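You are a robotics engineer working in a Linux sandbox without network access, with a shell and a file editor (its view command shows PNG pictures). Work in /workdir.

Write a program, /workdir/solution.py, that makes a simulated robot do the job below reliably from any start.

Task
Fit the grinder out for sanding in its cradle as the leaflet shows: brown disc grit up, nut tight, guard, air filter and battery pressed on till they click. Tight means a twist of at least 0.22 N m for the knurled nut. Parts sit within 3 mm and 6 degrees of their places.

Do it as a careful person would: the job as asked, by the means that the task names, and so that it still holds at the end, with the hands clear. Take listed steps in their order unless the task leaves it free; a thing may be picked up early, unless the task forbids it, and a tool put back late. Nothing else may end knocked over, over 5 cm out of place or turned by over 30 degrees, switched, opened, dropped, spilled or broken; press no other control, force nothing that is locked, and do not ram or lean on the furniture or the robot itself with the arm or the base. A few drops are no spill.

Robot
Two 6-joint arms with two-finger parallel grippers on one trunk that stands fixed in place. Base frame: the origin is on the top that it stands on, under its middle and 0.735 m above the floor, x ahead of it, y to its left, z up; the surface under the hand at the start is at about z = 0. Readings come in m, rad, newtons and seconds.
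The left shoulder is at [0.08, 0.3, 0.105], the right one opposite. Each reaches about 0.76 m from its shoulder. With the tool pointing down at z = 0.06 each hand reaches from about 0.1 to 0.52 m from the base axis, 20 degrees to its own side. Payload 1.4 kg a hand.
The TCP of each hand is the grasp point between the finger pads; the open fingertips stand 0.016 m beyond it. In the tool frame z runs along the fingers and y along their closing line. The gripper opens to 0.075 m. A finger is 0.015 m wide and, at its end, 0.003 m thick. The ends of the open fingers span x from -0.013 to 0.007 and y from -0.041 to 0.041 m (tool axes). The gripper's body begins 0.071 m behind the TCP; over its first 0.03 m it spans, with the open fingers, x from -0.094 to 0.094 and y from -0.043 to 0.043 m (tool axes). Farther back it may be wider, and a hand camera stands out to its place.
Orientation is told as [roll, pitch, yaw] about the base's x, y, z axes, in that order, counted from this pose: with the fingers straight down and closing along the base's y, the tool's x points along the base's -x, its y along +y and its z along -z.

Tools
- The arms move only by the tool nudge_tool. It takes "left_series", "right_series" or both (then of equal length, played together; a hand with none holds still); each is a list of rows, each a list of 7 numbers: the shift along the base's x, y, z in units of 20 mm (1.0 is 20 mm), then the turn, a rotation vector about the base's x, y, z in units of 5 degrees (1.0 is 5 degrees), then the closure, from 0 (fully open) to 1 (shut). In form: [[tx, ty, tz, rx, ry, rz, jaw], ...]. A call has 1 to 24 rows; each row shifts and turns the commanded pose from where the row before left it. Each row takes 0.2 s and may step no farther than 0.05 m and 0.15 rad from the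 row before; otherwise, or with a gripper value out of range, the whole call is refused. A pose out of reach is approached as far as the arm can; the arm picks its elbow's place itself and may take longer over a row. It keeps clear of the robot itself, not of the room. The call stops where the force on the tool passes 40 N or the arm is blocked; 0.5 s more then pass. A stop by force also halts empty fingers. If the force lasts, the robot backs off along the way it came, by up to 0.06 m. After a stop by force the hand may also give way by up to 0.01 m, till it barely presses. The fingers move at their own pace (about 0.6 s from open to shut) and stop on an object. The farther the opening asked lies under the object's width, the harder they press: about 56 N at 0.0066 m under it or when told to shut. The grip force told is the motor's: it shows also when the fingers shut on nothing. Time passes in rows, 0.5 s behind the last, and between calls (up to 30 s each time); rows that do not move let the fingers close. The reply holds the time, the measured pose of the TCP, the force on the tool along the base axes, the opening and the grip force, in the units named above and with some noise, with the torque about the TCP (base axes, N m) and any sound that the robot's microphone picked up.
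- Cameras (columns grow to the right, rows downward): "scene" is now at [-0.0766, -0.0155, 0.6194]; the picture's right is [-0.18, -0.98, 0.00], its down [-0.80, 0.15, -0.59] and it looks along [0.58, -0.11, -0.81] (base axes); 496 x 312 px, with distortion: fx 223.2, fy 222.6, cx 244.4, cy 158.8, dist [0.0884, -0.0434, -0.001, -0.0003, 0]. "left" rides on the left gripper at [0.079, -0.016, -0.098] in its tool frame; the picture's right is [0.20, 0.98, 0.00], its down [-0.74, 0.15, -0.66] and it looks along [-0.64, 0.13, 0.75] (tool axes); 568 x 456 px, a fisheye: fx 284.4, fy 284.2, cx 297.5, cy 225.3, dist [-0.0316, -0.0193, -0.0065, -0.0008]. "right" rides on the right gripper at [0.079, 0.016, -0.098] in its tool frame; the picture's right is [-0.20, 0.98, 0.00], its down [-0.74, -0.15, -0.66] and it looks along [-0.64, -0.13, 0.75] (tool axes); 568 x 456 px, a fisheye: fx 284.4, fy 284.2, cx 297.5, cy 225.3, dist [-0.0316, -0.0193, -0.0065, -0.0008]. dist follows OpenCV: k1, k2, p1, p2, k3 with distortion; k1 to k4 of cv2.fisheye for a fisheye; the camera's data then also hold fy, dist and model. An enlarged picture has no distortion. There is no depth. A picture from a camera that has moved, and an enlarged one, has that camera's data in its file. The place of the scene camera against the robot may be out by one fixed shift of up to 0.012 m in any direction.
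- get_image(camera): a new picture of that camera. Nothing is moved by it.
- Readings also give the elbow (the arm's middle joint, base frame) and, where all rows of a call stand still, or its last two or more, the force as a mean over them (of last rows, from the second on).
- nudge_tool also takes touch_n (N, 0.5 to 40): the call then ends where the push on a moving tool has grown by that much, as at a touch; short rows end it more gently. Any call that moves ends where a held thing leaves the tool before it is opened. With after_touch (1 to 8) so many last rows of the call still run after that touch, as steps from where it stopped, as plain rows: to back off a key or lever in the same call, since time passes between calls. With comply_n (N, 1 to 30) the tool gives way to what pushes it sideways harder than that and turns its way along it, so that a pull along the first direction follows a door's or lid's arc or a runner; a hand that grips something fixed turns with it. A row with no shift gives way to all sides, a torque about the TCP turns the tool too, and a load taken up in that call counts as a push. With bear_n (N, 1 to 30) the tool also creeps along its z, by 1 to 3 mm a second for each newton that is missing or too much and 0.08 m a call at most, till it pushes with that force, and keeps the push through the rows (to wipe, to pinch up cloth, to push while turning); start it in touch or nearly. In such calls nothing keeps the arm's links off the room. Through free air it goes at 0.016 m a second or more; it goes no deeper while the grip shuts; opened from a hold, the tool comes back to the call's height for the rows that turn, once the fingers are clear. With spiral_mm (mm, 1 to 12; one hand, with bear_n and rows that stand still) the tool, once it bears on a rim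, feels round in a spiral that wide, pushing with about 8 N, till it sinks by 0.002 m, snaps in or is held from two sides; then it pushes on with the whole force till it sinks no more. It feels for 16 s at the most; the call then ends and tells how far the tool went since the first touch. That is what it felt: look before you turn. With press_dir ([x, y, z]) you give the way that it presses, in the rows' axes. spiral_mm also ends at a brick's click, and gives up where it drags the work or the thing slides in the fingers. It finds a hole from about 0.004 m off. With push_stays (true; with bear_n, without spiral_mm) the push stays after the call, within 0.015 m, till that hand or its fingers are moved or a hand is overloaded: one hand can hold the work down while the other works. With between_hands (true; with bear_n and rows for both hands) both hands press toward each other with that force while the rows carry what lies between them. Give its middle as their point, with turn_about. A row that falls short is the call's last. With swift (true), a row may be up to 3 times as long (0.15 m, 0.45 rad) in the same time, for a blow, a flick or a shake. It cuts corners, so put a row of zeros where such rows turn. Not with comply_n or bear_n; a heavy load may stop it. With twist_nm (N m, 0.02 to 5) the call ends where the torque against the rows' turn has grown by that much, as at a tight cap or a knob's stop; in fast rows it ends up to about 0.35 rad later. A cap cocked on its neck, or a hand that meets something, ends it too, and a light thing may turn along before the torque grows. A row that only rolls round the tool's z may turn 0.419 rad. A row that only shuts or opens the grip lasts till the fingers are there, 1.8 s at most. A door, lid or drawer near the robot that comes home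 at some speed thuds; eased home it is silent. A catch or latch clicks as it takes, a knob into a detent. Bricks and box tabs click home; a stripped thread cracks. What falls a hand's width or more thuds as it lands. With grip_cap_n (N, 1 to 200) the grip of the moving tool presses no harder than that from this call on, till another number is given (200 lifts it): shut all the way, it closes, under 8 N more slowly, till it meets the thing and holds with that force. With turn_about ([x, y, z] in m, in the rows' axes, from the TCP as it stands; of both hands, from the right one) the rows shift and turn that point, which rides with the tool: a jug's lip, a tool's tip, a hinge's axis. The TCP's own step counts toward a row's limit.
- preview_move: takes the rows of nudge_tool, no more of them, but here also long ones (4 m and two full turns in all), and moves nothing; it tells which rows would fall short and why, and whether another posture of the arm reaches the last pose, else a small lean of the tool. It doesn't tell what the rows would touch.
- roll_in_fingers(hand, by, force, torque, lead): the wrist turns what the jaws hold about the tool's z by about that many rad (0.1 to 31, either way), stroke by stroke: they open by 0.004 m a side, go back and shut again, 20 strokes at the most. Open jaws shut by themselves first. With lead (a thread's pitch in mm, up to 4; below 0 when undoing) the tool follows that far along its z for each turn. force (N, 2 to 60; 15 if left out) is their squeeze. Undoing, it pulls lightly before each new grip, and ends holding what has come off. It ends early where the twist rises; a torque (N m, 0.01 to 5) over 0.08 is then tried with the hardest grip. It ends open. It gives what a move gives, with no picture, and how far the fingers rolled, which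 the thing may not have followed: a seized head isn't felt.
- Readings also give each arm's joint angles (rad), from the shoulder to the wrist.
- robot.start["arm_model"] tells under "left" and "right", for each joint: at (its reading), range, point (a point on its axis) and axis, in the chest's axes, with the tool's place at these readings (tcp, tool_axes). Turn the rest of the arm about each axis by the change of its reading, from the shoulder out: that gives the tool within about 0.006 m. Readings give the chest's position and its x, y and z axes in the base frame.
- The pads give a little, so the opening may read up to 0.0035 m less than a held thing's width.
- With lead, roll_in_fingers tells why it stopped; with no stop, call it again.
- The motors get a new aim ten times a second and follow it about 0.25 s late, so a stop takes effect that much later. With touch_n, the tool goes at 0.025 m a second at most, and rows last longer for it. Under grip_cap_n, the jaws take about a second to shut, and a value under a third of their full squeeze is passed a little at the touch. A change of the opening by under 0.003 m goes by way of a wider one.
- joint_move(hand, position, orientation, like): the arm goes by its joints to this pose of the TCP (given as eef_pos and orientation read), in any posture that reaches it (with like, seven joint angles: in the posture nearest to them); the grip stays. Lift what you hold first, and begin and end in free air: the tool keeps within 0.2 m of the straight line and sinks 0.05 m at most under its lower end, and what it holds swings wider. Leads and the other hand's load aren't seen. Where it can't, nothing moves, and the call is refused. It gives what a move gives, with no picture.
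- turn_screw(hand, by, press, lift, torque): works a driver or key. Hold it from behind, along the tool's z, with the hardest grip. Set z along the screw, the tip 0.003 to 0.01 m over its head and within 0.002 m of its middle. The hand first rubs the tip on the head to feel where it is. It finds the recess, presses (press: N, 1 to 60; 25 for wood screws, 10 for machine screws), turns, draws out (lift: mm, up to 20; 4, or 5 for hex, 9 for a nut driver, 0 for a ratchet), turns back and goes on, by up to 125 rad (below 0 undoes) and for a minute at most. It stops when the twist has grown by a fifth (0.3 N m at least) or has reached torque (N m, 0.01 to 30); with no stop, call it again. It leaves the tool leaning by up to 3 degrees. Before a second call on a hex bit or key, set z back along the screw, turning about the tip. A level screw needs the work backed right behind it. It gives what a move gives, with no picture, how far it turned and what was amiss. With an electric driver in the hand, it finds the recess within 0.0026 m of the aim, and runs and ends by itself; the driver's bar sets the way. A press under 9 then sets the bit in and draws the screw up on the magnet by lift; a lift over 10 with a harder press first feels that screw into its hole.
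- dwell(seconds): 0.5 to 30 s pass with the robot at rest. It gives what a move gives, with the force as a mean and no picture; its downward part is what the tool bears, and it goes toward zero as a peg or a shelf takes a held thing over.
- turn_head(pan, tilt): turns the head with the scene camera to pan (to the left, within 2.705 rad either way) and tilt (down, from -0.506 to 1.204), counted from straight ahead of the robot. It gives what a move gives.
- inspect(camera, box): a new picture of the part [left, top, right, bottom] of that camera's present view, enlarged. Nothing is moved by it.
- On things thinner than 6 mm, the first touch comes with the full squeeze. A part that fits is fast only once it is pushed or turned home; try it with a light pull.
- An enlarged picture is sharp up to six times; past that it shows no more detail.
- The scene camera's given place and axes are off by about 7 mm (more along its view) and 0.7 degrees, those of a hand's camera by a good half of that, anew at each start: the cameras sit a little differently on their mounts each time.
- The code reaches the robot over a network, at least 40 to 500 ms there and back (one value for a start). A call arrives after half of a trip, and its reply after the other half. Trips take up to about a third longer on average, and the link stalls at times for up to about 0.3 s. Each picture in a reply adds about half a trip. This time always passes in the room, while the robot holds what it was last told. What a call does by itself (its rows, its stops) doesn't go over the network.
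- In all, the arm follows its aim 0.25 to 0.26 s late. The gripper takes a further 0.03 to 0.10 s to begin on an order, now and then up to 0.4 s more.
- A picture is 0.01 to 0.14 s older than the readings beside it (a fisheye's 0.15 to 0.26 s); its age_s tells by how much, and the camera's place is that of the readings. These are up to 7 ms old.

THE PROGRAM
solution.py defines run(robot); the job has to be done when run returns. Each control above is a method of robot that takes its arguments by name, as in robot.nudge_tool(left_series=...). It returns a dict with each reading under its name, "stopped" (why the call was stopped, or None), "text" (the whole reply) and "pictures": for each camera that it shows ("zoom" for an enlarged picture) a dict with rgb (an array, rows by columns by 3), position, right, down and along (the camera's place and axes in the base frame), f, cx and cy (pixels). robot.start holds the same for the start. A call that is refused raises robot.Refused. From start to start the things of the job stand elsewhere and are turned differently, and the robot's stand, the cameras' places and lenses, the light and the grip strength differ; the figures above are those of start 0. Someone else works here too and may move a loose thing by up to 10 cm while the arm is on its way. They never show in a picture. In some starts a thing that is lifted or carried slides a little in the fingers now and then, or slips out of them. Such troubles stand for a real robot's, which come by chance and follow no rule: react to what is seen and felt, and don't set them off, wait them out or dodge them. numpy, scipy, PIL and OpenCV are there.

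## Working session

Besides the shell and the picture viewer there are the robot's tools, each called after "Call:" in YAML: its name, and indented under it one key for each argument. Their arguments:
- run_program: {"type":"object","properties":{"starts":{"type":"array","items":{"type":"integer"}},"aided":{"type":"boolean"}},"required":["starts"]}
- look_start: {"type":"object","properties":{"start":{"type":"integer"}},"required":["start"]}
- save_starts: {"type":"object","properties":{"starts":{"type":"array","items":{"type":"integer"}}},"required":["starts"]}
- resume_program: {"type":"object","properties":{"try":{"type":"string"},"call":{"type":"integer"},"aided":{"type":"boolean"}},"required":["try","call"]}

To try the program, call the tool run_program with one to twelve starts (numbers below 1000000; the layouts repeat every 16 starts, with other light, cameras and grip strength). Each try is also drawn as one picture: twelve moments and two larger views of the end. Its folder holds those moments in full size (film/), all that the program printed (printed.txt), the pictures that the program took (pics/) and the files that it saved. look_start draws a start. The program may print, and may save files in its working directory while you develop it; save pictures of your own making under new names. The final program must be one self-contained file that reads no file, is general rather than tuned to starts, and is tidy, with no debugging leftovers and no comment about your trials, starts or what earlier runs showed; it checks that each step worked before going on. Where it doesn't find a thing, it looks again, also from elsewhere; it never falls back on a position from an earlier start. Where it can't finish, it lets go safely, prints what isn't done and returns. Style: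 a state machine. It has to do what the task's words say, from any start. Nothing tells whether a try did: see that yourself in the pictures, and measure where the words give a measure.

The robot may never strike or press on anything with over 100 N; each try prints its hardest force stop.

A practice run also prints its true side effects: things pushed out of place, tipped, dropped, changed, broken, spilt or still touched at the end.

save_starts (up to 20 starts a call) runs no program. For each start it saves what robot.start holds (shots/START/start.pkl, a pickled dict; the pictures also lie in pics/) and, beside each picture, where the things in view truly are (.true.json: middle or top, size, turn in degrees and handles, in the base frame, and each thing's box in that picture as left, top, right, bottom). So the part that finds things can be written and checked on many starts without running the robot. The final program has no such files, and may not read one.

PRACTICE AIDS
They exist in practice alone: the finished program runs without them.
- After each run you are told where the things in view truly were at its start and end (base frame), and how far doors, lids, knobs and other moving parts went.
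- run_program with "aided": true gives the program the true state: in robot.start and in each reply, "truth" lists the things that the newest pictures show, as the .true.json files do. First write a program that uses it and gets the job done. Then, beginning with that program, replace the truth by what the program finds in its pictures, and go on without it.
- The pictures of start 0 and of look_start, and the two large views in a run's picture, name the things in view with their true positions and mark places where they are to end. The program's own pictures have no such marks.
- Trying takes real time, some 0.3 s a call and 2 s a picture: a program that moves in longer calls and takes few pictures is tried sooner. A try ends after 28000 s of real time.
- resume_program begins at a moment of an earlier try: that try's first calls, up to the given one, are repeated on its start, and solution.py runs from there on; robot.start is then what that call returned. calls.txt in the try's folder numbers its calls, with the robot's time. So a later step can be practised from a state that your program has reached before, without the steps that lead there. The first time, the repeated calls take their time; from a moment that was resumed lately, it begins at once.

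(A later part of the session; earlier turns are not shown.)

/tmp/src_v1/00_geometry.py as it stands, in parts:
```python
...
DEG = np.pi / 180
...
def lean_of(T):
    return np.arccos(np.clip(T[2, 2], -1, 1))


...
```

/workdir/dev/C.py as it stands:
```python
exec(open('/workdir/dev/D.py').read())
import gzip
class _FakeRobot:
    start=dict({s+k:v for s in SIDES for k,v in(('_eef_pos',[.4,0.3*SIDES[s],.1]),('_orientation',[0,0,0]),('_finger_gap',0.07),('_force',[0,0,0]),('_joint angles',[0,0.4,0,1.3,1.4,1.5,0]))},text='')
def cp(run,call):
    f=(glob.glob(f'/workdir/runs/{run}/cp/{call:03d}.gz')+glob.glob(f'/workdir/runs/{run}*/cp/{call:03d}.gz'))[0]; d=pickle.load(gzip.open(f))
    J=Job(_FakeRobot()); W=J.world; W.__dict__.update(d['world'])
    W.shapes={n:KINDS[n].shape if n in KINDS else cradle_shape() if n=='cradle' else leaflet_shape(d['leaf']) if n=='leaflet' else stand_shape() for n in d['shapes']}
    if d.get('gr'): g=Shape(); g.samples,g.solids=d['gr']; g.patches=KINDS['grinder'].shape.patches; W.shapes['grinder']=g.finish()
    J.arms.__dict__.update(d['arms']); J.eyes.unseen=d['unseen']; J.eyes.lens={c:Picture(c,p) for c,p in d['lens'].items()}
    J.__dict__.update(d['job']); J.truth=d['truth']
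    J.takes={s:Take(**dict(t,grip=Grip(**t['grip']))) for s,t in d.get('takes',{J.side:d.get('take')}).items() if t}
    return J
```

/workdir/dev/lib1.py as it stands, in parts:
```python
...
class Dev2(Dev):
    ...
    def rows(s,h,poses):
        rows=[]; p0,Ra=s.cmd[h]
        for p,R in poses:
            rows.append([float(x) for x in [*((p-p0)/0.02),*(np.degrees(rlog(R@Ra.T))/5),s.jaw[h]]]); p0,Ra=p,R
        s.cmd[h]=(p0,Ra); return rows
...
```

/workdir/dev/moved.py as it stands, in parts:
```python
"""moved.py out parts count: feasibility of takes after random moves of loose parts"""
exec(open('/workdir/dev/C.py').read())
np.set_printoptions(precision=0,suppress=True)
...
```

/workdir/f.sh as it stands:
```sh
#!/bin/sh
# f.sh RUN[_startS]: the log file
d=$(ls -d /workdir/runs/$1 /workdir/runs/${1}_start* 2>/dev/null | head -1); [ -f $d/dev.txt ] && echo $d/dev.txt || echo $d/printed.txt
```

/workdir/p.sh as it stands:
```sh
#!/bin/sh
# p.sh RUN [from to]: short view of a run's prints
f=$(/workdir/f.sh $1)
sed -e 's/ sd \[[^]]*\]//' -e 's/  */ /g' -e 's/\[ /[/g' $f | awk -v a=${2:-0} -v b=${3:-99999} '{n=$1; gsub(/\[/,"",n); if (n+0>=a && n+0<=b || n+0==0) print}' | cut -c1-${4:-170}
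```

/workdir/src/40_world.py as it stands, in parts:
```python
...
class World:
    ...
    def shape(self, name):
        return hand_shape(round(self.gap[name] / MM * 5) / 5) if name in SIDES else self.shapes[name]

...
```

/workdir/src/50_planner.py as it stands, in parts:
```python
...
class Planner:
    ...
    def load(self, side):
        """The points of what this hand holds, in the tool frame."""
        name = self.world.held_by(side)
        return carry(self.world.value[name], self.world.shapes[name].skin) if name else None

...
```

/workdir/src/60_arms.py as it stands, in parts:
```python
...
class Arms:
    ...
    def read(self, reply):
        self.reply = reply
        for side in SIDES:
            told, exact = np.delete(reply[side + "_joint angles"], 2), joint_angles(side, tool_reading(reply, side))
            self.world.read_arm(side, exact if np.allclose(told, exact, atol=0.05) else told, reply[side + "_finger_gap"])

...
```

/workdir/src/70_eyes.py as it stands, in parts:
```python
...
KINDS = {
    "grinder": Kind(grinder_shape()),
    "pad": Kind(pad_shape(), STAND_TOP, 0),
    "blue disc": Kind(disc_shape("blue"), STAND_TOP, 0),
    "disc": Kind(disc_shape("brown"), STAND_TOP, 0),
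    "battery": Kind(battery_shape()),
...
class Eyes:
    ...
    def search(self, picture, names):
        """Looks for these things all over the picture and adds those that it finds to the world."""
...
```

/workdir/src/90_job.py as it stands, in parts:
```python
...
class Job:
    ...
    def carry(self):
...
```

Call:
run_program:
  starts: [104,105,106,107,108,109,110,111,112,113,114,116]
  aided: true

```text
start 104: the program ran to its end; ended at 1757 s after 648 calls; force stops 0; side effects: ag nut was dropped, not set down; ag guard was dropped, not set down; picture: runs/039_start104/film.png
truly, at the start (base frame, m): steel flange middle [0.245, 0.145, 0.004], turned -68.0 degrees; red backing pad middle [0.28, 0.24, 0.069], turned -90.0 degrees; brown sanding disc middle [0.42, 0.24, 0.061], turned -90.0 degrees; black guard middle [0.256, -0.237, 0.027], turned -147.0 degrees; knurled nut middle [0.486, 0.088, 0.007], turned 169.0 degrees; orange air filter middle [0.385, -0.252, 0.022], turned 146.0 degrees; battery pack middle [0.515, -0.236, 0.05], turned 176.0 degrees; blue sanding disc middle [0.36, 0.37, 0.061], turned -90.0 degrees; cordless grinder middle [0.411, -0.006, 0.096], turned -90.0 degrees; torch middle [0.67, 0.44, 0.022], turned -102.0 degrees; lid middle [0.67, -0.47, 0.153], turned -80.0 degrees; penetrating oil can middle [0.67, -0.47, 0.081], turned -80.0 degrees; leaflet middle [0.661, -0.019, 0.133], turned -89.0 degrees
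truly, at the end (base frame, m): brown sanding disc middle [0.36, 0.085, 0.153], turned 163.0 degrees; black guard middle [0.361, 0.074, 0.132], turned -90.0 degrees; orange air filter middle [0.36, -0.066, 0.08], turned -90.0 degrees; battery pack middle [0.359, -0.156, 0.078], turned -91.0 degrees; blue sanding disc middle [0.36, 0.37, 0.061], turned -89.0 degrees; lid middle [0.67, -0.47, 0.153], turned -80.0 degrees; penetrating oil can middle [0.67, -0.47, 0.081], turned -80.0 degrees
Setback: the arm was stopped on its way.
Setback: the arm was stopped on its way.
Setback: the arm was stopped on its way.
Setback: no clear way was found.
Setback: the backing pad has less room than it seemed.
Setback: the arm met something.
Setback: the brown disc is no longer where it was.
Setback: the fingers missed the brown disc.
Setback: the fingers missed the brown disc.
Setback: the brown disc is not in the hand.
Setback: the brown disc is not in the hand.
Setback: no clear way was found.
Setback: the brown disc is no longer where it was.
Setback: the arm was stopped on its way.
Setback: the knurled nut cannot be gripped where it lies.
Setback: the knurled nut cannot be gripped where it lies.
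Setback: the knurled nut cannot be gripped where it lies.
Setback: the knurled nut cannot be gripped where it lies.
Setback: the knurled nut cannot be gripped where it lies.
Setback: the knurled nut cannot be gripped where it lies.
Setback: the arm was stopped on its way.
Setback: the arm was stopped on its way.
The grinder is fitted out for sanding.

start 105: the program ran to its end; ended at 2051 s after 681 calls; force stops 0; side effects: none; picture: runs/039_start105/film.png
truly, at the start (base frame, m): steel flange middle [0.44, 0.08, 0.004], turned 91.0 degrees; red backing pad middle [0.28, 0.24, 0.069], turned -90.0 degrees; brown sanding disc middle [0.42, 0.24, 0.061], turned -90.0 degrees; black guard middle [0.198, -0.321, 0.027], turned -17.0 degrees; knurled nut middle [0.433, -0.199, 0.007], turned -1.0 degrees; orange air filter middle [0.325, -0.329, 0.022], turned 101.0 degrees; battery pack middle [0.259, -0.05, 0.05], turned 61.0 degrees; blue sanding disc middle [0.36, 0.37, 0.061], turned -90.0 degrees; cordless grinder middle [0.411, -0.006, 0.096], turned -90.0 degrees; torch middle [0.67, 0.44, 0.022], turned -102.0 degrees; lid middle [0.67, -0.47, 0.153], turned -80.0 degrees; penetrating oil can middle [0.67, -0.47, 0.081], turned -80.0 degrees; leaflet middle [0.646, -0.03, 0.133], turned -93.0 degrees
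truly, at the end (base frame, m): red backing pad middle [0.359, 0.09, 0.143], turned 144.0 degrees; brown sanding disc middle [0.482, 0.015, 0.001], turned 117.0 degrees; black guard middle [0.36, 0.078, 0.132], turned -89.0 degrees; knurled nut middle [0.359, 0.089, 0.168], turned -177.0 degrees; orange air filter middle [0.36, -0.063, 0.08], turned -90.0 degrees; battery pack middle [0.36, -0.153, 0.078], turned -90.0 degrees; blue sanding disc middle [0.36, 0.37, 0.061], turned -90.0 degrees; lid middle [0.67, -0.47, 0.153], turned -80.0 degrees
Setback: the arm was stopped on its way.
Setback: the guard is not in the hand.
Setback: the steel flange is not in the hand.
Setback: the steel flange is no longer where it was.
Setback: the arm was stopped on its way.
Setback: the brown disc is no longer where it was.
Setback: the fingers missed the brown disc.
Setback: the arm was stopped on its way.
Setback: the disc was not found.
Setback: the disc was not found.
Setback: the brown disc is no longer where it was.
Setback: the brown disc is no longer where it was.
Setback: the arm was stopped on its way.
Setback: the knurled nut has less room than it seemed.
Setback: the air filter is not in the hand.
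Setback: the arm was stopped on its way.
The grinder is fitted out for sanding.

start 106: the program ran to its end; ended at 612 s after 185 calls; force stops 0; side effects: ag flange is still touched; picture: runs/039_start106/film.png
truly, at the start (base frame, m): steel flange middle [0.16, 0.165, 0.004], turned -163.0 degrees; red backing pad middle [0.28, 0.34, 0.069], turned -90.0 degrees; brown sanding disc middle [0.42, 0.34, 0.061], turned -90.0 degrees; black guard middle [0.084, -0.142, 0.027], turned -138.0 degrees; knurled nut middle [0.453, 0.198, 0.007], turned 120.0 degrees; orange air filter middle [0.262, -0.087, 0.022], turned -127.0 degrees; battery pack middle [0.43, -0.123, 0.05], turned 140.0 degrees; blue sanding disc middle [0.36, 0.47, 0.061], turned -90.0 degrees; cordless grinder middle [0.411, 0.094, 0.096], turned -90.0 degrees; lid middle [0.67, -0.37, 0.153], turned -80.0 degrees; penetrating oil can middle [0.67, -0.37, 0.081], turned -80.0 degrees; torch middle [0.67, 0.54, 0.022], turned -102.0 degrees; leaflet middle [0.643, 0.0, 0.133], turned -89.0 degrees
truly, at the end (base frame, m): steel flange middle [0.356, 0.465, 0.369], turned -54.0 degrees; red backing pad middle [0.28, 0.34, 0.069], turned -90.0 degrees; brown sanding disc middle [0.42, 0.34, 0.061], turned -90.0 degrees; black guard middle [0.36, 0.179, 0.132], turned -90.0 degrees; orange air filter middle [0.262, -0.087, 0.022], turned -127.0 degrees; battery pack middle [0.43, -0.123, 0.05], turned 140.0 degrees; blue sanding disc middle [0.36, 0.47, 0.061], turned -90.0 degrees; lid middle [0.67, -0.37, 0.153], turned -80.0 degrees
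Setback: the guard is not in the hand.
Setback: no clear way was found.
Setback: the arm was stopped on its way.
Setback: the steel flange cannot be gripped where it lies.
Setback: no clear way was found.
Setback: no clear way was found.
Setback: no clear way was found.
Setback: no clear way was found.
Setback: no clear way was found.
Not done: steel flange, backing pad, brown disc, knurled nut, air filter, battery.

start 107: the program ran to its end; ended at 2097 s after 737 calls; force stops 0; side effects: ag battery is still touched; picture: runs/039_start107/film.png
truly, at the start (base frame, m): steel flange middle [0.296, -0.198, 0.004], turned 159.0 degrees; red backing pad middle [0.28, 0.29, 0.069], turned -90.0 degrees; brown sanding disc middle [0.42, 0.29, 0.061], turned -90.0 degrees; black guard middle [0.213, -0.313, 0.027], turned 72.0 degrees; knurled nut middle [0.21, 0.049, 0.007], turned -42.0 degrees; orange air filter middle [0.217, -0.164, 0.022], turned -76.0 degrees; battery pack middle [0.476, -0.143, 0.05], turned -49.0 degrees; blue sanding disc middle [0.36, 0.42, 0.061], turned -90.0 degrees; cordless grinder middle [0.411, 0.044, 0.096], turned -90.0 degrees; lid middle [0.67, -0.42, 0.153], turned -80.0 degrees; penetrating oil can middle [0.67, -0.42, 0.081], turned -80.0 degrees; torch middle [0.67, 0.49, 0.022], turned -102.0 degrees; leaflet middle [0.635, 0.014, 0.133], turned -92.0 degrees
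truly, at the end (base frame, m): red backing pad middle [0.361, 0.139, 0.143], turned -91.0 degrees; brown sanding disc middle [0.419, 0.289, 0.061], turned -79.0 degrees; black guard middle [0.36, 0.128, 0.132], turned -90.0 degrees; knurled nut middle [0.36, 0.139, 0.168], turned -128.0 degrees; orange air filter middle [0.36, -0.013, 0.08], turned -90.0 degrees; battery pack middle [0.36, -0.103, 0.079], turned -90.0 degrees; cordless grinder middle [0.411, 0.043, 0.096], turned -90.0 degrees; leaflet middle [0.649, 0.016, 0.133], turned -89.0 degrees; blue sanding disc middle [0.36, 0.42, 0.061], turned -90.0 degrees; lid middle [0.67, -0.42, 0.153], turned -80.0 degrees; penetrating oil can middle [0.67, -0.42, 0.081], turned -80.0 degrees
Setback: the arm was stopped on its way.
Setback: the steel flange is no longer where it was.
Setback: the arm was stopped on its way.
Setback: the arm was stopped on its way.
Setback: the pad was not found.
Setback: the pad was not found.
Setback: the backing pad has less room than it seemed.
Setback: the brown disc is not in the hand.
Setback: the brown disc is no longer where it was.
Setback: the brown disc is no longer where it was.
Setback: the brown disc is no longer where it was.
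Setback: the brown disc is no longer where it was.
Setback: the brown disc is no longer where it was.
Setback: the brown disc is no longer where it was.
Setback: the arm was stopped on its way.
Setback: the air filter is no longer where it was.
Setback: the arm was stopped on its way.
Setback: the battery is not in the hand.
Setback: the battery is not in the hand.
Setback: the arm was stopped on its way.

start 108: the program ran to its end; ended at 2161 s after 677 calls; force stops 0; side effects: ag battery was dropped, not set down; ag pad was dropped, not set down; ag guard was dropped, not set down; picture: runs/039_start108/film.png
truly, at the start (base frame, m): steel flange middle [0.097, 0.07, 0.004], turned -26.0 degrees; red backing pad middle [0.28, 0.24, 0.069], turned -90.0 degrees; brown sanding disc middle [0.42, 0.24, 0.061], turned -90.0 degrees; black guard middle [0.28, -0.272, 0.027], turned 137.0 degrees; knurled nut middle [0.272, -0.019, 0.007], turned 124.0 degrees; orange air filter middle [0.417, -0.274, 0.022], turned -17.0 degrees; battery pack middle [0.503, -0.194, 0.05], turned -141.0 degrees; blue sanding disc middle [0.36, 0.37, 0.061], turned -90.0 degrees; cordless grinder middle [0.411, -0.006, 0.096], turned -90.0 degrees; torch middle [0.67, 0.44, 0.022], turned -102.0 degrees; lid middle [0.67, -0.47, 0.153], turned -80.0 degrees; penetrating oil can middle [0.67, -0.47, 0.081], turned -80.0 degrees; leaflet middle [0.658, -0.048, 0.133], turned -89.0 degrees
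truly, at the end (base frame, m): steel flange middle [0.359, 0.09, 0.13], turned -139.0 degrees; red backing pad middle [0.359, 0.089, 0.143], turned -66.0 degrees; brown sanding disc middle [0.42, 0.24, 0.061], turned -88.0 degrees; black guard middle [0.144, -0.31, 0.027], turned 41.0 degrees; knurled nut middle [0.36, 0.09, 0.168], turned 45.0 degrees; orange air filter middle [0.36, -0.062, 0.08], turned 91.0 degrees; battery pack middle [0.542, -0.205, 0.031], turned -102.0 degrees; lid middle [0.67, -0.47, 0.153], turned -80.0 degrees; penetrating oil can middle [0.67, -0.47, 0.081], turned -80.0 degrees; blue sanding disc middle [0.36, 0.37, 0.061], turned -90.0 degrees
Setback: the arm was stopped on its way.
Setback: the guard cannot be gripped where it lies.
Setback: the guard cannot be gripped where it lies.
Setback: the guard cannot be gripped where it lies.
Setback: the guard cannot be gripped where it lies.
Setback: the guard cannot be gripped where it lies.
Setback: the guard cannot be gripped where it lies.
Setback: the arm was stopped on its way.
Setback: the steel flange cannot be gripped where it lies.
Setback: the arm was stopped on its way.
Setback: the brown disc is not in the hand.
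Setback: the brown disc is no longer where it was.
Setback: the brown disc is no longer where it was.
Setback: the brown disc is no longer where it was.
Setback: the brown disc is no longer where it was.
Setback: the brown disc is no longer where it was.
Setback: the brown disc is no longer where it was.
Setback: the arm was stopped on its way.
Setback: the knurled nut is no longer where it was.
Setback: the arm was stopped on its way.
Setback: the knurled nut is no longer where it was.
Setback: the knurled nut has less room than it seemed.
Setback: the arm was stopped on its way.
Setback: the arm was stopped on its way.
Setback: the battery was not found.
Setback: the battery was not found.
Setback: the battery was not found.
Setback: the battery was not found.

start 109: the program ran to its end; ended at 1158 s after 379 calls; force stops 2, the hardest at 42 N; side effects: none; picture: runs/039_start109/film.png
truly, at the start (base frame, m): steel flange middle [0.173, 0.08, 0.004], turned -133.0 degrees; red backing pad middle [0.28, 0.24, 0.069], turned -90.0 degrees; brown sanding disc middle [0.42, 0.24, 0.061], turned -90.0 degrees; black guard middle [0.134, -0.172, 0.027], turned -97.0 degrees; knurled nut middle [0.356, -0.3, 0.007], turned 121.0 degrees; orange air filter middle [0.457, -0.182, 0.022], turned 104.0 degrees; battery pack middle [0.234, -0.042, 0.05], turned 46.0 degrees; blue sanding disc middle [0.36, 0.37, 0.061], turned -90.0 degrees; cordless grinder middle [0.411, -0.006, 0.096], turned -90.0 degrees; torch middle [0.67, 0.44, 0.022], turned -102.0 degrees; lid middle [0.67, -0.47, 0.153], turned -80.0 degrees; penetrating oil can middle [0.67, -0.47, 0.081], turned -80.0 degrees; leaflet middle [0.646, 0.069, 0.133], turned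 -85.0 degrees
truly, at the end (base frame, m): steel flange middle [0.36, 0.09, 0.13], turned -97.0 degrees; red backing pad middle [0.361, 0.09, 0.143], turned 38.0 degrees; brown sanding disc middle [0.375, 0.192, 0.012], turned -136.0 degrees; black guard middle [0.36, 0.079, 0.132], turned -90.0 degrees; knurled nut middle [0.356, -0.3, 0.007], turned 121.0 degrees; orange air filter middle [0.457, -0.182, 0.022], turned 104.0 degrees; battery pack middle [0.234, -0.042, 0.05], turned 46.0 degrees; blue sanding disc middle [0.36, 0.37, 0.061], turned -90.0 degrees; torch middle [0.67, 0.44, 0.022], turned -102.0 degrees; lid middle [0.67, -0.47, 0.153], turned -80.0 degrees; penetrating oil can middle [0.67, -0.47, 0.081], turned -80.0 degrees
Setback: the guard is not in the hand.
Setback: the arm was stopped on its way.
Setback: the arm was stopped on its way.
Setback: the brown disc is no longer where it was.
Setback: the brown disc is no longer where it was.
Setback: the hand was stopped.
Setback: the arm met something.
Setback: the hand was stopped.
Setback: the arm met something.
Setback: the hand does not get to its place.
Setback: the arm met something.
Setback: the arm met something.
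Setback: the arm met something.
Setback: the arm met something.
Setback: the arm met something.
Setback: the arm met something.
Setback: the arm met something.
Setback: the arm met something.
Setback: the arm met something.
Setback: the arm met something.
Setback: the arm met something.
Setback: the arm met something.
Setback: the arm met something.
Setback: the arm met something.
Setback: the arm met something.
Setback: the arm met something.
Setback: the arm met something.
Setback: the arm met something.
Setback: the arm met something.
Setback: the arm met something.
Setback: the arm met something.
Setback: the arm met something.

start 110: the program ran to its end; ended at 1822 s after 615 calls; force stops 0; side effects: none; picture: runs/039_start110/film.png
truly, at the start (base frame, m): steel flange middle [0.327, 0.106, 0.004], turned 154.0 degrees; red backing pad middle [0.28, 0.04, 0.069], turned -90.0 degrees; brown sanding disc middle [0.42, 0.04, 0.061], turned -90.0 degrees; black guard middle [0.12, -0.499, 0.027], turned -108.0 degrees; knurled nut middle [0.308, -0.49, 0.007], turned -45.0 degrees; orange air filter middle [0.172, -0.166, 0.022], turned -70.0 degrees; battery pack middle [0.491, -0.495, 0.05], turned 96.0 degrees; blue sanding disc middle [0.36, 0.17, 0.061], turned -90.0 degrees; torch middle [0.67, 0.24, 0.022], turned -102.0 degrees
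truly, at the end (base frame, m): steel flange middle [0.359, -0.116, 0.13], turned 172.0 degrees; red backing pad middle [0.359, -0.116, 0.143], turned 118.0 degrees; brown sanding disc middle [0.359, -0.116, 0.153], turned -179.0 degrees; black guard middle [0.36, -0.128, 0.132], turned -90.0 degrees; knurled nut middle [0.36, -0.116, 0.168], turned -51.0 degrees; orange air filter middle [0.359, -0.268, 0.08], turned -89.0 degrees; battery pack middle [0.359, -0.358, 0.078], turned -90.0 degrees; cordless grinder middle [0.41, -0.213, 0.096], turned -90.0 degrees; blue sanding disc middle [0.36, 0.17, 0.061], turned -90.0 degrees; lid middle [0.67, -0.67, 0.153], turned -80.0 degrees
Setback: the steel flange has less room than it seemed.
Setback: the guard is not in the hand.
Setback: the arm was stopped on its way.
Setback: the backing pad is not in the hand.
Setback: the arm was stopped on its way.
Setback: the backing pad is not in the hand.
Setback: the arm was stopped on its way.
Setback: the arm was stopped on its way.
Setback: the knurled nut is not in the hand.
Setback: the nut has not caught the thread.
Setback: the air filter is not in the hand.
Setback: the battery is not in the hand.
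Setback: the battery is not in the hand.
The grinder is fitted out for sanding.

start 111: the program ran to its end; ended at 1428 s after 520 calls; force stops 0; side effects: none; picture: runs/039_start111/film.png
truly, at the start (base frame, m): steel flange middle [0.202, -0.085, 0.004], turned -5.0 degrees; red backing pad middle [0.28, 0.04, 0.069], turned -90.0 degrees; brown sanding disc middle [0.42, 0.04, 0.061], turned -90.0 degrees; black guard middle [0.154, -0.553, 0.027], turned -124.0 degrees; knurled nut middle [0.315, -0.44, 0.007], turned 158.0 degrees; orange air filter middle [0.173, -0.379, 0.022], turned 148.0 degrees; battery pack middle [0.434, -0.576, 0.05], turned -59.0 degrees; blue sanding disc middle [0.36, 0.17, 0.061], turned -90.0 degrees; torch middle [0.67, 0.24, 0.022], turned -102.0 degrees
truly, at the end (base frame, m): red backing pad middle [0.361, -0.116, 0.143], turned -145.0 degrees; brown sanding disc middle [0.361, -0.116, 0.153], turned 61.0 degrees; black guard middle [0.361, -0.127, 0.132], turned -90.0 degrees; knurled nut middle [0.361, -0.116, 0.168], turned 16.0 degrees; orange air filter middle [0.36, -0.268, 0.08], turned 90.0 degrees; battery pack middle [0.359, -0.358, 0.078], turned -90.0 degrees; cordless grinder middle [0.411, -0.212, 0.096], turned -90.0 degrees; blue sanding disc middle [0.36, 0.17, 0.061], turned -90.0 degrees; lid middle [0.67, -0.67, 0.153], turned -80.0 degrees
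Setback: the arm was stopped on its way.
Setback: the arm was stopped on its way.
Setback: the backing pad is not in the hand.
Setback: the brown disc is not in the hand.
Setback: there is no room to put the brown disc down.
Setback: the arm was stopped on its way.
Setback: the arm was stopped on its way.
Setback: the battery has less room than it seemed.
Setback: the battery is not in the hand.
The grinder is fitted out for sanding.

start 112: the program ran to its end; ended at 2212 s after 719 calls; force stops 0; side effects: none; picture: runs/039_start112/film.png
truly, at the start (base frame, m): steel flange middle [0.204, 0.011, 0.004], turned 80.0 degrees; red backing pad middle [0.28, 0.14, 0.069], turned -90.0 degrees; brown sanding disc middle [0.42, 0.14, 0.061], turned -90.0 degrees; black guard middle [0.282, -0.467, 0.027], turned 73.0 degrees; knurled nut middle [0.416, 0.071, 0.007], turned -121.0 degrees; orange air filter middle [0.123, -0.175, 0.022], turned 45.0 degrees; battery pack middle [0.272, -0.17, 0.05], turned -176.0 degrees; blue sanding disc middle [0.36, 0.27, 0.061], turned -90.0 degrees; cordless grinder middle [0.411, -0.106, 0.096], turned -90.0 degrees; torch middle [0.67, 0.34, 0.022], turned -102.0 degrees; leaflet middle [0.66, -0.058, 0.133], turned -89.0 degrees; lid middle [0.67, -0.57, 0.153], turned -80.0 degrees; penetrating oil can middle [0.67, -0.57, 0.081], turned -80.0 degrees
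truly, at the end (base frame, m): red backing pad middle [0.36, -0.01, 0.143], turned -180.0 degrees; brown sanding disc middle [0.451, 0.149, 0.039], turned -90.0 degrees; black guard middle [0.36, -0.021, 0.132], turned -89.0 degrees; knurled nut middle [0.36, -0.01, 0.168], turned 117.0 degrees; orange air filter middle [0.159, 0.028, 0.021], turned -60.0 degrees; battery pack middle [0.272, -0.17, 0.05], turned -176.0 degrees; cordless grinder middle [0.41, -0.106, 0.096], turned -90.0 degrees; blue sanding disc middle [0.36, 0.27, 0.061], turned -90.0 degrees; lid middle [0.67, -0.57, 0.153], turned -80.0 degrees; penetrating oil can middle [0.67, -0.57, 0.081], turned -80.0 degrees
Setback: the guard is no longer where it was.
Setback: the arm was stopped on its way.
Setback: the steel flange is not in the hand.
Setback: the arm was stopped on its way.
Setback: the backing pad is not in the hand.
Setback: the fingers missed the backing pad.
Setback: the backing pad is not in the hand.
Setback: the backing pad is not in the hand.
Setback: the brown disc is no longer where it was.
Setback: the disc was not found.
Setback: the disc was not found.
Setback: the brown disc is no longer where it was.
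Setback: the brown disc is no longer where it was.
Setback: the brown disc is no longer where it was.
Setback: the brown disc is no longer where it was.
Setback: the knurled nut is no longer where it was.
Setback: the knurled nut is not in the hand.
Setback: the nut was not found.
Setback: the nut was not found.
Setback: the knurled nut is no longer where it was.
Setback: the knurled nut is no longer where it was.
Setback: the arm was stopped on its way.

start 113: the program ran to its end; ended at 2267 s after 622 calls; force stops 1, the hardest at 40 N; side effects: none; picture: runs/039_start113/film.png
truly, at the start (base frame, m): steel flange middle [0.276, 0.173, 0.004], turned 78.0 degrees; red backing pad middle [0.28, 0.24, 0.069], turned -90.0 degrees; brown sanding disc middle [0.42, 0.24, 0.061], turned -90.0 degrees; black guard middle [0.193, -0.317, 0.027], turned -173.0 degrees; knurled nut middle [0.316, -0.274, 0.007], turned 83.0 degrees; orange air filter middle [0.197, -0.071, 0.022], turned 14.0 degrees; battery pack middle [0.512, -0.333, 0.05], turned 126.0 degrees; blue sanding disc middle [0.36, 0.37, 0.061], turned -90.0 degrees; cordless grinder middle [0.411, -0.006, 0.096], turned -90.0 degrees; torch middle [0.67, 0.44, 0.022], turned -102.0 degrees; leaflet middle [0.631, 0.068, 0.133], turned -94.0 degrees; lid middle [0.67, -0.47, 0.153], turned -80.0 degrees; penetrating oil can middle [0.67, -0.47, 0.081], turned -80.0 degrees
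truly, at the end (base frame, m): steel flange middle [0.36, 0.09, 0.13], turned 92.0 degrees; red backing pad middle [0.438, 0.206, 0.044], turned 173.0 degrees; brown sanding disc middle [0.502, 0.241, 0.001], turned -15.0 degrees; black guard middle [0.36, 0.079, 0.132], turned -90.0 degrees; knurled nut middle [0.377, -0.29, 0.007], turned 80.0 degrees; orange air filter middle [0.36, -0.062, 0.08], turned 90.0 degrees; battery pack middle [0.416, -0.371, 0.031], turned 156.0 degrees; lid middle [0.67, -0.47, 0.153], turned -80.0 degrees; cordless grinder middle [0.41, -0.006, 0.096], turned -90.0 degrees
Setback: the arm was stopped on its way.
Setback: the steel flange is not in the hand.
Setback: the arm was stopped on its way.
Setback: the backing pad is no longer where it was.
Setback: the backing pad is no longer where it was.
Setback: the backing pad is no longer where it was.
Setback: the pad was not found.
Setback: the pad was not found.
Setback: the backing pad is no longer where it was.
Setback: the brown disc is no longer where it was.
Setback: the fingers missed the brown disc.
Setback: the disc was not found.
Setback: the disc was not found.
Setback: the brown disc has less room than it seemed.
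Setback: the brown disc is not in the hand.
Setback: the fingers missed the brown disc.
Setback: the knurled nut is no longer where it was.
Setback: the knurled nut is not in the hand.
Setback: the knurled nut is no longer where it was.
Setback: the knurled nut is no longer where it was.
Setback: the knurled nut is no longer where it was.
Setback: the knurled nut is no longer where it was.
Setback: the knurled nut is no longer where it was.
Setback: the arm was stopped on its way.
Setback: the arm was stopped on its way.
Setback: no clear way was found.
Setback: no clear way was found.

start 114: the program ran to its end; ended at 800 s after 251 calls; force stops 0; side effects: none; picture: runs/039_start114/film.png
truly, at the start (base frame, m): steel flange middle [0.266, -0.083, 0.004], turned -161.0 degrees; red backing pad middle [0.28, 0.24, 0.069], turned -90.0 degrees; brown sanding disc middle [0.42, 0.24, 0.061], turned -90.0 degrees; black guard middle [0.259, -0.251, 0.027], turned -76.0 degrees; knurled nut middle [0.465, 0.019, 0.007], turned 35.0 degrees; orange air filter middle [0.257, 0.081, 0.022], turned 110.0 degrees; battery pack middle [0.512, -0.233, 0.05], turned 68.0 degrees; blue sanding disc middle [0.36, 0.37, 0.061], turned -90.0 degrees; cordless grinder middle [0.411, -0.006, 0.096], turned -90.0 degrees; torch middle [0.67, 0.44, 0.022], turned -102.0 degrees; lid middle [0.67, -0.47, 0.153], turned -80.0 degrees; penetrating oil can middle [0.67, -0.47, 0.081], turned -80.0 degrees; leaflet middle [0.636, 0.059, 0.133], turned -85.0 degrees
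truly, at the end (base frame, m): steel flange middle [0.361, 0.09, 0.13], turned -98.0 degrees; red backing pad middle [0.298, 0.18, 0.05], turned -160.0 degrees; brown sanding disc middle [0.42, 0.24, 0.061], turned -90.0 degrees; black guard middle [0.36, 0.079, 0.132], turned -90.0 degrees; knurled nut middle [0.465, 0.019, 0.007], turned 35.0 degrees; orange air filter middle [0.257, 0.081, 0.022], turned 110.0 degrees; battery pack middle [0.512, -0.233, 0.05], turned 68.0 degrees; blue sanding disc middle [0.36, 0.37, 0.061], turned -90.0 degrees
Setback: the guard is not in the hand.
Setback: the arm was stopped on its way.
Setback: the backing pad is not in the hand.
Setback: the pad was not found.
Setback: the pad was not found.
Setback: the pad was not found.
Setback: the pad was not found.

start 116: the program ran to its end; ended at 1514 s after 513 calls; force stops 0; side effects: ag pad was dropped, not set down; ag nut was dropped, not set down; picture: runs/039_start116/film.png
truly, at the start (base frame, m): steel flange middle [0.266, 0.071, 0.004], turned -172.0 degrees; red backing pad middle [0.28, 0.24, 0.069], turned -90.0 degrees; brown sanding disc middle [0.42, 0.24, 0.061], turned -90.0 degrees; black guard middle [0.118, -0.108, 0.027], turned 0.0 degrees; knurled nut middle [0.312, -0.285, 0.007], turned 119.0 degrees; orange air filter middle [0.536, -0.317, 0.022], turned -178.0 degrees; battery pack middle [0.418, -0.188, 0.05], turned -3.0 degrees; blue sanding disc middle [0.36, 0.37, 0.061], turned -90.0 degrees; cordless grinder middle [0.411, -0.006, 0.096], turned -90.0 degrees; torch middle [0.67, 0.44, 0.022], turned -102.0 degrees; lid middle [0.67, -0.47, 0.153], turned -80.0 degrees; penetrating oil can middle [0.67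, -0.47, 0.081], turned -80.0 degrees; leaflet middle [0.625, 0.035, 0.133], turned -95.0 degrees
truly, at the end (base frame, m): red backing pad middle [0.36, 0.09, 0.143], turned -65.0 degrees; brown sanding disc middle [0.492, 0.198, 0.001], turned 169.0 degrees; black guard middle [0.359, 0.079, 0.132], turned -90.0 degrees; knurled nut middle [0.359, 0.09, 0.168], turned -12.0 degrees; orange air filter middle [0.36, -0.062, 0.08], turned -90.0 degrees; battery pack middle [0.361, -0.152, 0.078], turned -90.0 degrees; blue sanding disc middle [0.36, 0.37, 0.061], turned -90.0 degrees; lid middle [0.67, -0.47, 0.153], turned -80.0 degrees; penetrating oil can middle [0.67, -0.47, 0.081], turned -80.0 degrees
Setback: the arm was stopped on its way.
Setback: the arm was stopped on its way.
Setback: the steel flange is no longer where it was.
Setback: the arm was stopped on its way.
Setback: the backing pad has less room than it seemed.
Setback: the brown disc is no longer where it was.
Setback: the brown disc is no longer where it was.
Setback: the brown disc is no longer where it was.
Setback: the brown disc is no longer where it was.
Setback: the brown disc is no longer where it was.
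Setback: the brown disc is no longer where it was.
Setback: the brown disc is no longer where it was.
Setback: the arm was stopped on its way.
Setback: the knurled nut is no longer where it was.
Setback: the knurled nut is no longer where it was.
Setback: the knurled nut is no longer where it was.
Setback: the knurled nut is no longer where it was.
Setback: the arm was stopped on its way.
Setback: the arm was stopped on its way.
The grinder is fitted out for sanding.
```

```bash
cd /workdir && cat > dev/drops.py <<'EOF'
import glob,re,sys,numpy as np
for d in sorted(glob.glob(f'/workdir/runs/{sys.argv[1]}_start*'),key=lambda d:int(d.split('start')[1])):
    L=open(d+'/dev.txt').read().split('\n'); cur=None; rows={}
    for l in L:
        m=re.match(r"\[\s*(\d+)\s+(\d+)s\] (.*)",l)
        if not m: continue
        n,t,s=int(m[1]),int(m[2]),m[3]
        k=re.match(r"== (\w+) \['(\w+)'\]",s)
        if k:
            cur=k[2]; r=rows.setdefault(cur,dict(n0=n,st=[],sb=0,res='?',drop=None,fell=None)); r['n1']=n
            if k[1] in('hand_over','put_down','drag','set_aside','withdraw'): r['st'].append(k[1][0].upper())
            if r['drop'] and not r['fell'] and k[1]=='take_stock':
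                q=re.search(r"TRUE \[([^\]]*)\] z(\S+) tilt (\S+)",s); r['fell']=f"({' '.join(q[1].replace('.','').split())}) t{q[3]}" if q else '-'
        if cur:
            if s.startswith('DROPPED'): r['drop']=n
            if s.startswith('SETBACK'): r['sb']+=1
            if 'verified' in s or (cur=='nut' and '== screw' in s): r['res']='ok'
            if s.startswith('GIVE UP'): r['res']='FAIL'
    print(d.split('_')[-1],int(d.split('start')[1])%16)
    for p,r in rows.items():
        if r['res']!='ok' or len(sys.argv)>2: print(f"   {p:8s}{r['res']:5s} {r['n0']}-{r['n1']} drop@{r['drop']} {r['fell']} sb{r['sb']} {''.join(r['st'])}")
EOF
python3 dev/drops.py 039 all
```

```text
start104 8
   guard   ok    0-99 drop@36 (152 -281 27) t0 sb1 S
   flange  ok    99-158 drop@112 (246 145 4) t0 sb1 
   pad     ok    158-279 drop@172 (370 260 39) t139 sb4 SHW
   disc    FAIL  279-433 drop@367 (421 304 5) t5 sb7 SHW
   nut     FAIL  433-534 drop@459 (407 123 35) t126 sb7 D
   filter  ok    534-590 drop@547 (396 -246 22) t0 sb1 
   battery ok    590-648 drop@602 (472 -331 31) t90 sb1 
start105 9
   guard   ok    0-112 drop@57 (232 -244 27) t0 sb2 SS
   flange  ok    26-199 drop@125 (476 37 4) t0 sb2 D
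   pad     ok    199-313 drop@213 (370 201 12) t10 sb1 SHPSHWSHW
   disc    FAIL  313-480 drop@381 (482 15 1) t180 sb7 SHP
   nut     ok    480-548 drop@494 (433 -201 7) t0 sb2 
   filter  ok    551-607 drop@562 (328 -329 22) t0 sb1 
   battery ok    607-681 drop@620 (236 -88 50) t0 sb1 SS
start106 10
   guard   ok    0-128 drop@34 (87 -141 27) t0 sb2 SHPS
   flange  FAIL  128-182 drop@141 (155 168 4) t0 sb7 SS
start107 11
   guard   ok    0-92 drop@29 (262 -144 47) t90 sb1 SSHW
   flange  ok    92-165 drop@117 (237 -92 4) t0 sb2 
   pad     ok    165-299 drop@180 (356 204 51) t103 sb4 
   disc    FAIL  299-390 drop@311 (419 289 61) t0 sb7 
   nut     ok    390-450 drop@403 (203 67 7) t0 sb1 
   filter  ok    453-564 drop@476 (82 -24 22) t180 sb2 SSHWS
   battery ?     564-737 drop@594 (450 -155 50) t0 sb3 SHWSHPSHWS
start108 12
   guard   FAIL  0-94 drop@29 (144 -310 27) t180 sb7 
   flange  ok    94-172 drop@107 (102 70 4) t0 sb2 
   pad     ok    172-254 drop@188 (338 203 13) t175 sb1 SHW
   disc    FAIL  254-344 drop@268 (420 240 61) t0 sb7 
   nut     ok    344-489 drop@357 (278 -58 7) t0 sb5 S
   filter  ok    492-551 drop@506 (415 -271 22) t0 sb1 
   battery ?     551-677 drop@563 (542 -205 31) t90 sb5 
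start109 13
   guard   ok    0-92 drop@27 (138 -166 27) t0 sb1 S
   flange  ok    92-157 drop@105 (179 80 4) t0 sb1 
   pad     ok    157-266 drop@171 (489 196 9) t180 sb1 SHPSHW
   disc    FAIL  266-335 drop@None None sb7 
   nut     FAIL  335-349 drop@None None sb7 
   filter  FAIL  349-363 drop@None None sb7 
   battery FAIL  363-377 drop@None None sb8 
start110 14
   guard   ok    0-99 drop@50 (119 -499 27) t0 sb1 
   flange  ok    20-157 drop@112 (263 140 4) t0 sb2 D
   pad     ok    157-236 drop@190 (275 68 47) t73 sb3 
   disc    ok    236-312 drop@251 (437 79 34) t43 sb1 
   nut     ok    312-419 drop@324 (309 -557 7) t0 sb3 
   filter  ok    422-497 drop@435 (167 -234 22) t0 sb1 S
   battery ok    497-615 drop@509 (490 -490 50) t0 sb2 SS
start111 15
   guard   ok    0-82 drop@33 (157 -542 27) t0 sb1 
   flange  ok    82-144 drop@95 (201 -87 4) t0 sb1 
   pad     ok    144-228 drop@156 (279 -49 20) t167 sb1 SHW
   disc    ok    228-302 drop@241 (367 2 5) t5 sb2 SHPSHW
   nut     ok    302-360 drop@314 (322 -445 7) t0 sb1 
   filter  ok    363-441 drop@376 (181 -385 22) t0 sb1 S
   battery ok    441-520 drop@458 (418 -571 50) t0 sb2 S
start112 0
   guard   ok    0-79 drop@34 (318 -525 27) t0 sb2 
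   flange  ok    79-134 drop@91 (202 12 4) t0 sb1 
   pad     ok    134-284 drop@148 (339 179 9) t0 sb5 SHW
   disc    FAIL  284-494 drop@None None sb7 
   nut     ok    494-662 drop@520 (451 79 7) t0 sb6 D
   filter  ?     665-719 drop@677 (167 -80 21) t90 sb1 SHP
start113 1
   guard   ok    0-90 drop@28 (186 -362 27) t0 sb1 SS
   flange  ok    90-162 drop@114 (238 154 4) t0 sb1 D
   pad     FAIL  162-303 drop@176 (438 206 44) t129 sb7 
   disc    FAIL  303-431 drop@None None sb7 
   nut     FAIL  431-520 drop@450 (377 -290 7) t0 sb7 
   filter  ok    520-597 drop@533 (167 -248 22) t0 sb1 S
   battery ?     597-622 drop@611 (416 -371 31) t90 sb3 
start114 2
   guard   ok    0-73 drop@26 (253 -253 27) t0 sb1 
   flange  ok    73-129 drop@86 (280 -56 4) t0 sb1 
   pad     ?     129-251 drop@141 (298 180 50) t90 sb5 
start116 4
   guard   ok    0-78 drop@29 (119 -89 27) t0 sb1 
   flange  ok    78-147 drop@91 (232 82 4) t0 sb2 
   pad     ok    147-211 drop@162 (411 206 38) t51 sb2 
   disc    FAIL  211-237 drop@None None sb7 
   nut     ok    237-358 drop@251 (384 -244 7) t0 sb5 
   filter  ok    361-418 drop@375 (498 -277 22) t0 sb1 
   battery ok    418-513 drop@430 (392 -295 31) t90 sb1 SHWS
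```

```bash
cd /workdir && ./p.sh 039_start113 448 500 165 | grep -v "^\[0 \|== find\|take_stock\|MISS" | cut -c1-150 | sed 's/ gap.*//' | head -60
```

```text
[450 3365s] DROPPED nut [379.4 -288.9 70.1]
[450 3365s] SETBACK the knurled nut is not in the hand
[460 3401s] about left True grinder:0.74/196 battery:0.77/166 d [0.8 -1.8 -0.1] [0.4 -0.4 0.4]
[460 3402s] observe left nut q0.74 n112 d [-5.6 4.6 -14.6] [-1.7 -4.1 -0. ]
[460 3402s] == approach ['nut'] left TRUE [377. -290. 7.] z0 tilt 0 yaw 80.0
[464 3422s] about right True battery:0.83/127 filter:0.81/43 nut:0.47/125 d [1.2 0.1 -0.4] [0.1 -0.5 0.6]
[464 3423s] track right nut q0.47 n125 d [0. 0. 0.] [0. 0. 0.]
[464 3423s] SETBACK the knurled nut is no longer where it was
[474 3452s] about left True battery:0.82/136 d [-0.2 -1.8 -0.7] [0.4 -0.1 0.2]
[474 3453s] observe left nut q0.72 n114 d [-5.7 6.8 -12.6] [0.1 -3.9 -0.1]
[474 3453s] == approach ['nut'] left TRUE [377. -290. 7.] z0 tilt 0 yaw 80.0
[478 3470s] about right True battery:0.84/134 filter:0.80/37 nut:0.46/123 d [1.2 0.7 -1.3] [0.1 -0. 0.5]
[478 3470s] track right nut q0.46 n123 d [0. 0. 0.] [0. 0. 0.]
[478 3471s] SETBACK the knurled nut is no longer where it was
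[488 3503s] about left True grinder:0.78/240 battery:0.79/166 d [1.6 -2.2 1.1] [0.4 -0.3 0.4]
[488 3504s] observe left nut q0.72 n111 d [-5.4 4.8 -13.9] [-2. -3.4 -0. ]
[488 3504s] == approach ['nut'] left TRUE [377. -290. 7.] z0 tilt 0 yaw 80.0
[492 3523s] about right True battery:0.83/141 filter:0.82/36 nut:0.46/124 d [1. 0.4 -1.2] [0.1 -0. 0.4]
[492 3523s] track right nut q0.46 n124 d [0. 0. 0.] [0. 0. 0.]
[492 3523s] SETBACK the knurled nut is no longer where it was
```

```bash
cd /workdir && ./p.sh 039_start108 266 300 165 | grep -v "^\[0 \|== find\|take_stock\|MISS" | cut -c1-150 | sed 's/ gap.*//' | head -30; ./p.sh 039_start116 211 222 165 | grep -v "^\[0 \|== find\|take_stock\|MISS" | cut -c1-150 | sed 's/ gap.*//' | head -30
```

```text
[268 2021s] DROPPED disc [384.5 254. 149.1]
[269 2024s] track left disc q0.26 n48 d [0. 0. 0.] [0. 0. 0.]
[269 2024s] SETBACK the brown disc is not in the hand
[270 2029s] track left disc q0.26 n50 d [0. 0. 0.] [0. 0. 0.]
[279 2063s] about left True grinder:0.72/205 cradle:0.63/180 blue disc:0.86/104 d [0.6 1.2 -0.6] [0.1 -0.2 -0.2]
[279 2063s] observe left disc q0.80 n94 d [-2.4 -1.9 2.4] [7.5 -4.9 -0. ]
[279 2064s] == approach ['disc'] left TRUE [420. 240. 61.] z60 tilt 0 yaw -88.0
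[281 2082s] about left True grinder:0.68/339 cradle:0.70/374 blue disc:0.86/32 disc:0.14/67 battery:0.67/186 nut:0.71/119 d [-0.5 0.9 0.8] [-0.5 -0.3 
[281 2082s] track left disc q0.21 n67 d [0. 0. 0.] [0. 0. 0.]
[281 2083s] SETBACK the brown disc is no longer where it was
[290 2118s] about left True grinder:0.71/263 cradle:0.65/281 blue disc:0.85/104 battery:0.61/127 d [-0.7 0.6 -0.1] [-0.1 -0.1 -0.2]
[290 2120s] observe left disc q0.80 n94 d [-3.1 -0.4 2.5] [-3.3 -10.2 0. ]
[290 2120s] == approach ['disc'] left TRUE [420. 240. 61.] z60 tilt 0 yaw -88.0
[292 2136s] about left True grinder:0.83/56 cradle:0.76/224 disc:0.23/75 d [0.4 -0.5 0.2] [-0. 0.3 0.1]
[292 2137s] track left disc q0.30 n71 d [0. 0. 0.] [0. 0. 0.]
[292 2137s] SETBACK the brown disc is no longer where it was
[211 1139s] track scene grinder q0.81 n239 d [0. -0. 0.] [0. -0. -0.]
[211 1140s] track scene pad q0.82 n98 d [-0.3 -0.4 0.1] [0.5 -0.2 0. ]
[211 1140s] on_seat ('scene', 0.1338) True off [-0.4 -0.2 0.1] lean 0.5 yaw -30.0 TRUE [360. 91. 143.] z134 tilt 0 yaw -65.0
[211 1140s] verified
[211 1141s] == go_on ['pad'] left TRUE [360. 91. 143.] z134 tilt 0 yaw -65.0
[211 1141s] == approach ['disc'] left TRUE [492. 198. 1.] z0 tilt 0 yaw 169.0
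[213 1160s] about left True grinder:0.69/270 blue disc:0.86/104 disc:0.19/102 d [1.3 1.3 0.9] [-0.5 -0.5 -0.3]
[213 1163s] track left disc q0.29 n100 d [0. 0. 0.] [0. 0. 0.]
[213 1163s] SETBACK the brown disc is no longer where it was
[215 1172s] observe scene disc q0.68 n67 d [-5.7 -7.7 -0.1] [0.1 0.2 -0. ]
[215 1173s] == approach ['disc'] left TRUE [492. 198. 1.] z0 tilt 0 yaw 169.0
[217 1194s] about left True blue disc:0.87/52 disc:0.22/104 filter:0.65/51 d [0.8 1. -0.2] [-0.2 -0.5 0.2]
[217 1195s] track left disc q0.33 n104 d [0. 0. 0.] [0. 0. 0.]
[217 1195s] SETBACK the brown disc is no longer where it was
[219 1203s] observe scene disc q0.71 n67 d [-5.4 -17.8 -0.1] [0.1 0.2 -0. ]
[219 1204s] == approach ['disc'] left TRUE [492. 198. 1.] z0 tilt 0 yaw 169.0
[221 1229s] about left False blue disc:0.86/51 disc:0.23/104 filter:0.48/56 d [0. 0. 0.] [0. 0. 0.]
[221 1230s] track left disc q0.34 n104 d [0. 0. 0.] [0. 0. 0.]
[221 1230s] SETBACK the brown disc is no longer where it was
```

```bash
cd /workdir && cat > dev/est.py <<'EOF'
"""est.py RUN: estimated vs true pose at each approach after a setback"""
exec(open('/workdir/dev/C.py').read())
import re
np.set_printoptions(precision=0,suppress=True)
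for d in sorted(glob.glob(f'/workdir/runs/{sys.argv[1]}_start*'),key=lambda d:int(d.split('start')[1])):
    run=d.split('/')[-1]; L=open(d+'/dev.txt').read().split('\n'); arm=False; last=None
    for i,l in enumerate(L):
        if 'SETBACK' in l: arm=True
        m=re.match(r"\[\s*(\d+).*== approach \['(\w+)'\].*TRUE \[([^\]]*)\] z(\S+) tilt (\S+)",l)
        if m and arm:
            arm=False; nxt=next((x for x in L[i+1:] if 'SETBACK' in x or '== grasp' in x or '== drag' in x),'')
            if 'no longer' not in nxt and 'missed' not in nxt and len(sys.argv)<3: continue
            W=pickle.load(gzip.open(f'{d}/cp/{int(m[1]):03d}.gz'))['world']; n=m[2]; T=W['value'][n]; X=carry(T,KINDS[n].shape.skin); c=(X.max(0)+X.min(0))/2
            o=f"{run[9:]} {n} est {c*1000} t{lean_of(T)/DEG:.0f} true [{m[3]}] t{m[5]} -> {nxt[-28:] if 'SETBACK' in nxt else 'ok'}"
            print(m[1],re.sub(r'\s+',' ',o).replace('.',''))
EOF
python3 dev/est.py 039
```

```text
279 104 disc est [423 238 60] t1 true [382 261 34] t42 -> sc is no longer where it was
426 104 disc est [ 1 0 157] t7 true [361 85 153] t0 -> sc is no longer where it was
150 105 flange est [ 443 -714 18] t86 true [476 37 4] t0 -> ge is no longer where it was
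448 105 disc est [ 526 -138 35] t58 true [482 15 1] t180 -> sc is no longer where it was
477 105 disc est [512 -49 37] t45 true [482 15 1] t180 -> sc is no longer where it was
326 107 disc est [409 280 55] t101 true [419 289 61] t0 -> sc is no longer where it was
339 107 disc est [412 280 53] t101 true [419 289 61] t0 -> sc is no longer where it was
350 107 disc est [411 279 55] t100 true [419 289 61] t0 -> sc is no longer where it was
361 107 disc est [411 279 55] t99 true [419 289 61] t0 -> sc is no longer where it was
372 107 disc est [411 280 54] t99 true [419 289 61] t0 -> sc is no longer where it was
387 107 disc est [475 318 11] t13 true [419 289 61] t0 -> sc is no longer where it was
279 108 disc est [423 238 55] t97 true [420 240 61] t0 -> sc is no longer where it was
290 108 disc est [423 239 55] t97 true [420 240 61] t0 -> sc is no longer where it was
309 108 disc est [422 239 55] t98 true [420 240 61] t0 -> sc is no longer where it was
320 108 disc est [423 239 55] t97 true [420 240 61] t0 -> sc is no longer where it was
331 108 disc est [424 239 55] t98 true [420 240 61] t0 -> sc is no longer where it was
342 108 disc est [421 239 56] t86 true [420 240 61] t0 -> sc is no longer where it was
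368 108 nut est [289 -61 3] t169 true [278 -58 7] t0 -> ut is no longer where it was
430 108 nut est [196 -89 8] t26 true [191 -90 7] t0 -> ut is no longer where it was
272 109 disc est [340 172 60] t0 true [375 192 12] t4 -> sc is no longer where it was
406 112 disc est [ 551 -188 37] t56 true [439 131 46] t68 -> sc is no longer where it was
426 112 disc est [539 18 31] t42 true [439 131 46] t68 -> sc is no longer where it was
460 112 disc est [561 69 14] t143 true [439 131 46] t68 -> sc is no longer where it was
492 112 disc est [ 539 -211 36] t47 true [439 131 46] t68 -> sc is no longer where it was
589 112 nut est [457 77 7] t0 true [451 79 7] t0 -> ut is no longer where it was
605 112 nut est [458 76 7] t0 true [451 79 7] t0 -> ut is no longer where it was
189 113 pad est [436 213 39] t128 true [438 206 44] t129 -> ad is no longer where it was
208 113 pad est [436 214 39] t128 true [438 206 44] t129 -> ad is no longer where it was
225 113 pad est [438 214 38] t128 true [438 206 44] t129 -> ad is no longer where it was
301 113 pad est [436 213 40] t128 true [438 206 44] t129 -> ad is no longer where it was
303 113 disc est [418 243 60] t0 true [496 240 1] t0 -> sc is no longer where it was
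431 113 nut est [ 320 -274 7] t1 true [ 316 -274 7] t0 -> ut is no longer where it was
460 113 nut est [ 382 -290 7] t180 true [ 377 -290 7] t0 -> ut is no longer where it was
474 113 nut est [ 380 -289 7] t180 true [ 377 -290 7] t0 -> ut is no longer where it was
488 113 nut est [ 382 -290 7] t180 true [ 377 -290 7] t0 -> ut is no longer where it was
502 113 nut est [ 382 -290 7] t180 true [ 377 -290 7] t0 -> ut is no longer where it was
516 113 nut est [ 381 -289 7] t180 true [ 377 -290 7] t0 -> ut is no longer where it was
104 116 flange est [457 127 77] t46 true [232 82 4] t0 -> ge is no longer where it was
215 116 disc est [426 170 60] t0 true [492 198 1] t0 -> sc is no longer where it was
219 116 disc est [427 170 60] t0 true [492 198 1] t0 -> sc is no longer where it was
223 116 disc est [427 170 60] t0 true [492 198 1] t0 -> sc is no longer where it was
227 116 disc est [427 170 60] t0 true [492 198 1] t0 -> sc is no longer where it was
231 116 disc est [427 170 60] t0 true [492 198 1] t0 -> sc is no longer where it was
235 116 disc est [427 170 60] t0 true [492 198 1] t0 -> sc is no longer where it was
261 116 nut est [ 373 -249 7] t180 true [ 384 -244 7] t0 -> ut is no longer where it was
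275 116 nut est [ 373 -248 7] t180 true [ 384 -244 7] t0 -> ut is no longer where it was
289 116 nut est [ 374 -248 7] t180 true [ 384 -244 7] t0 -> ut is no longer where it was
303 116 nut est [ 374 -248 7] t180 true [ 384 -244 7] t0 -> ut is no longer where it was
```

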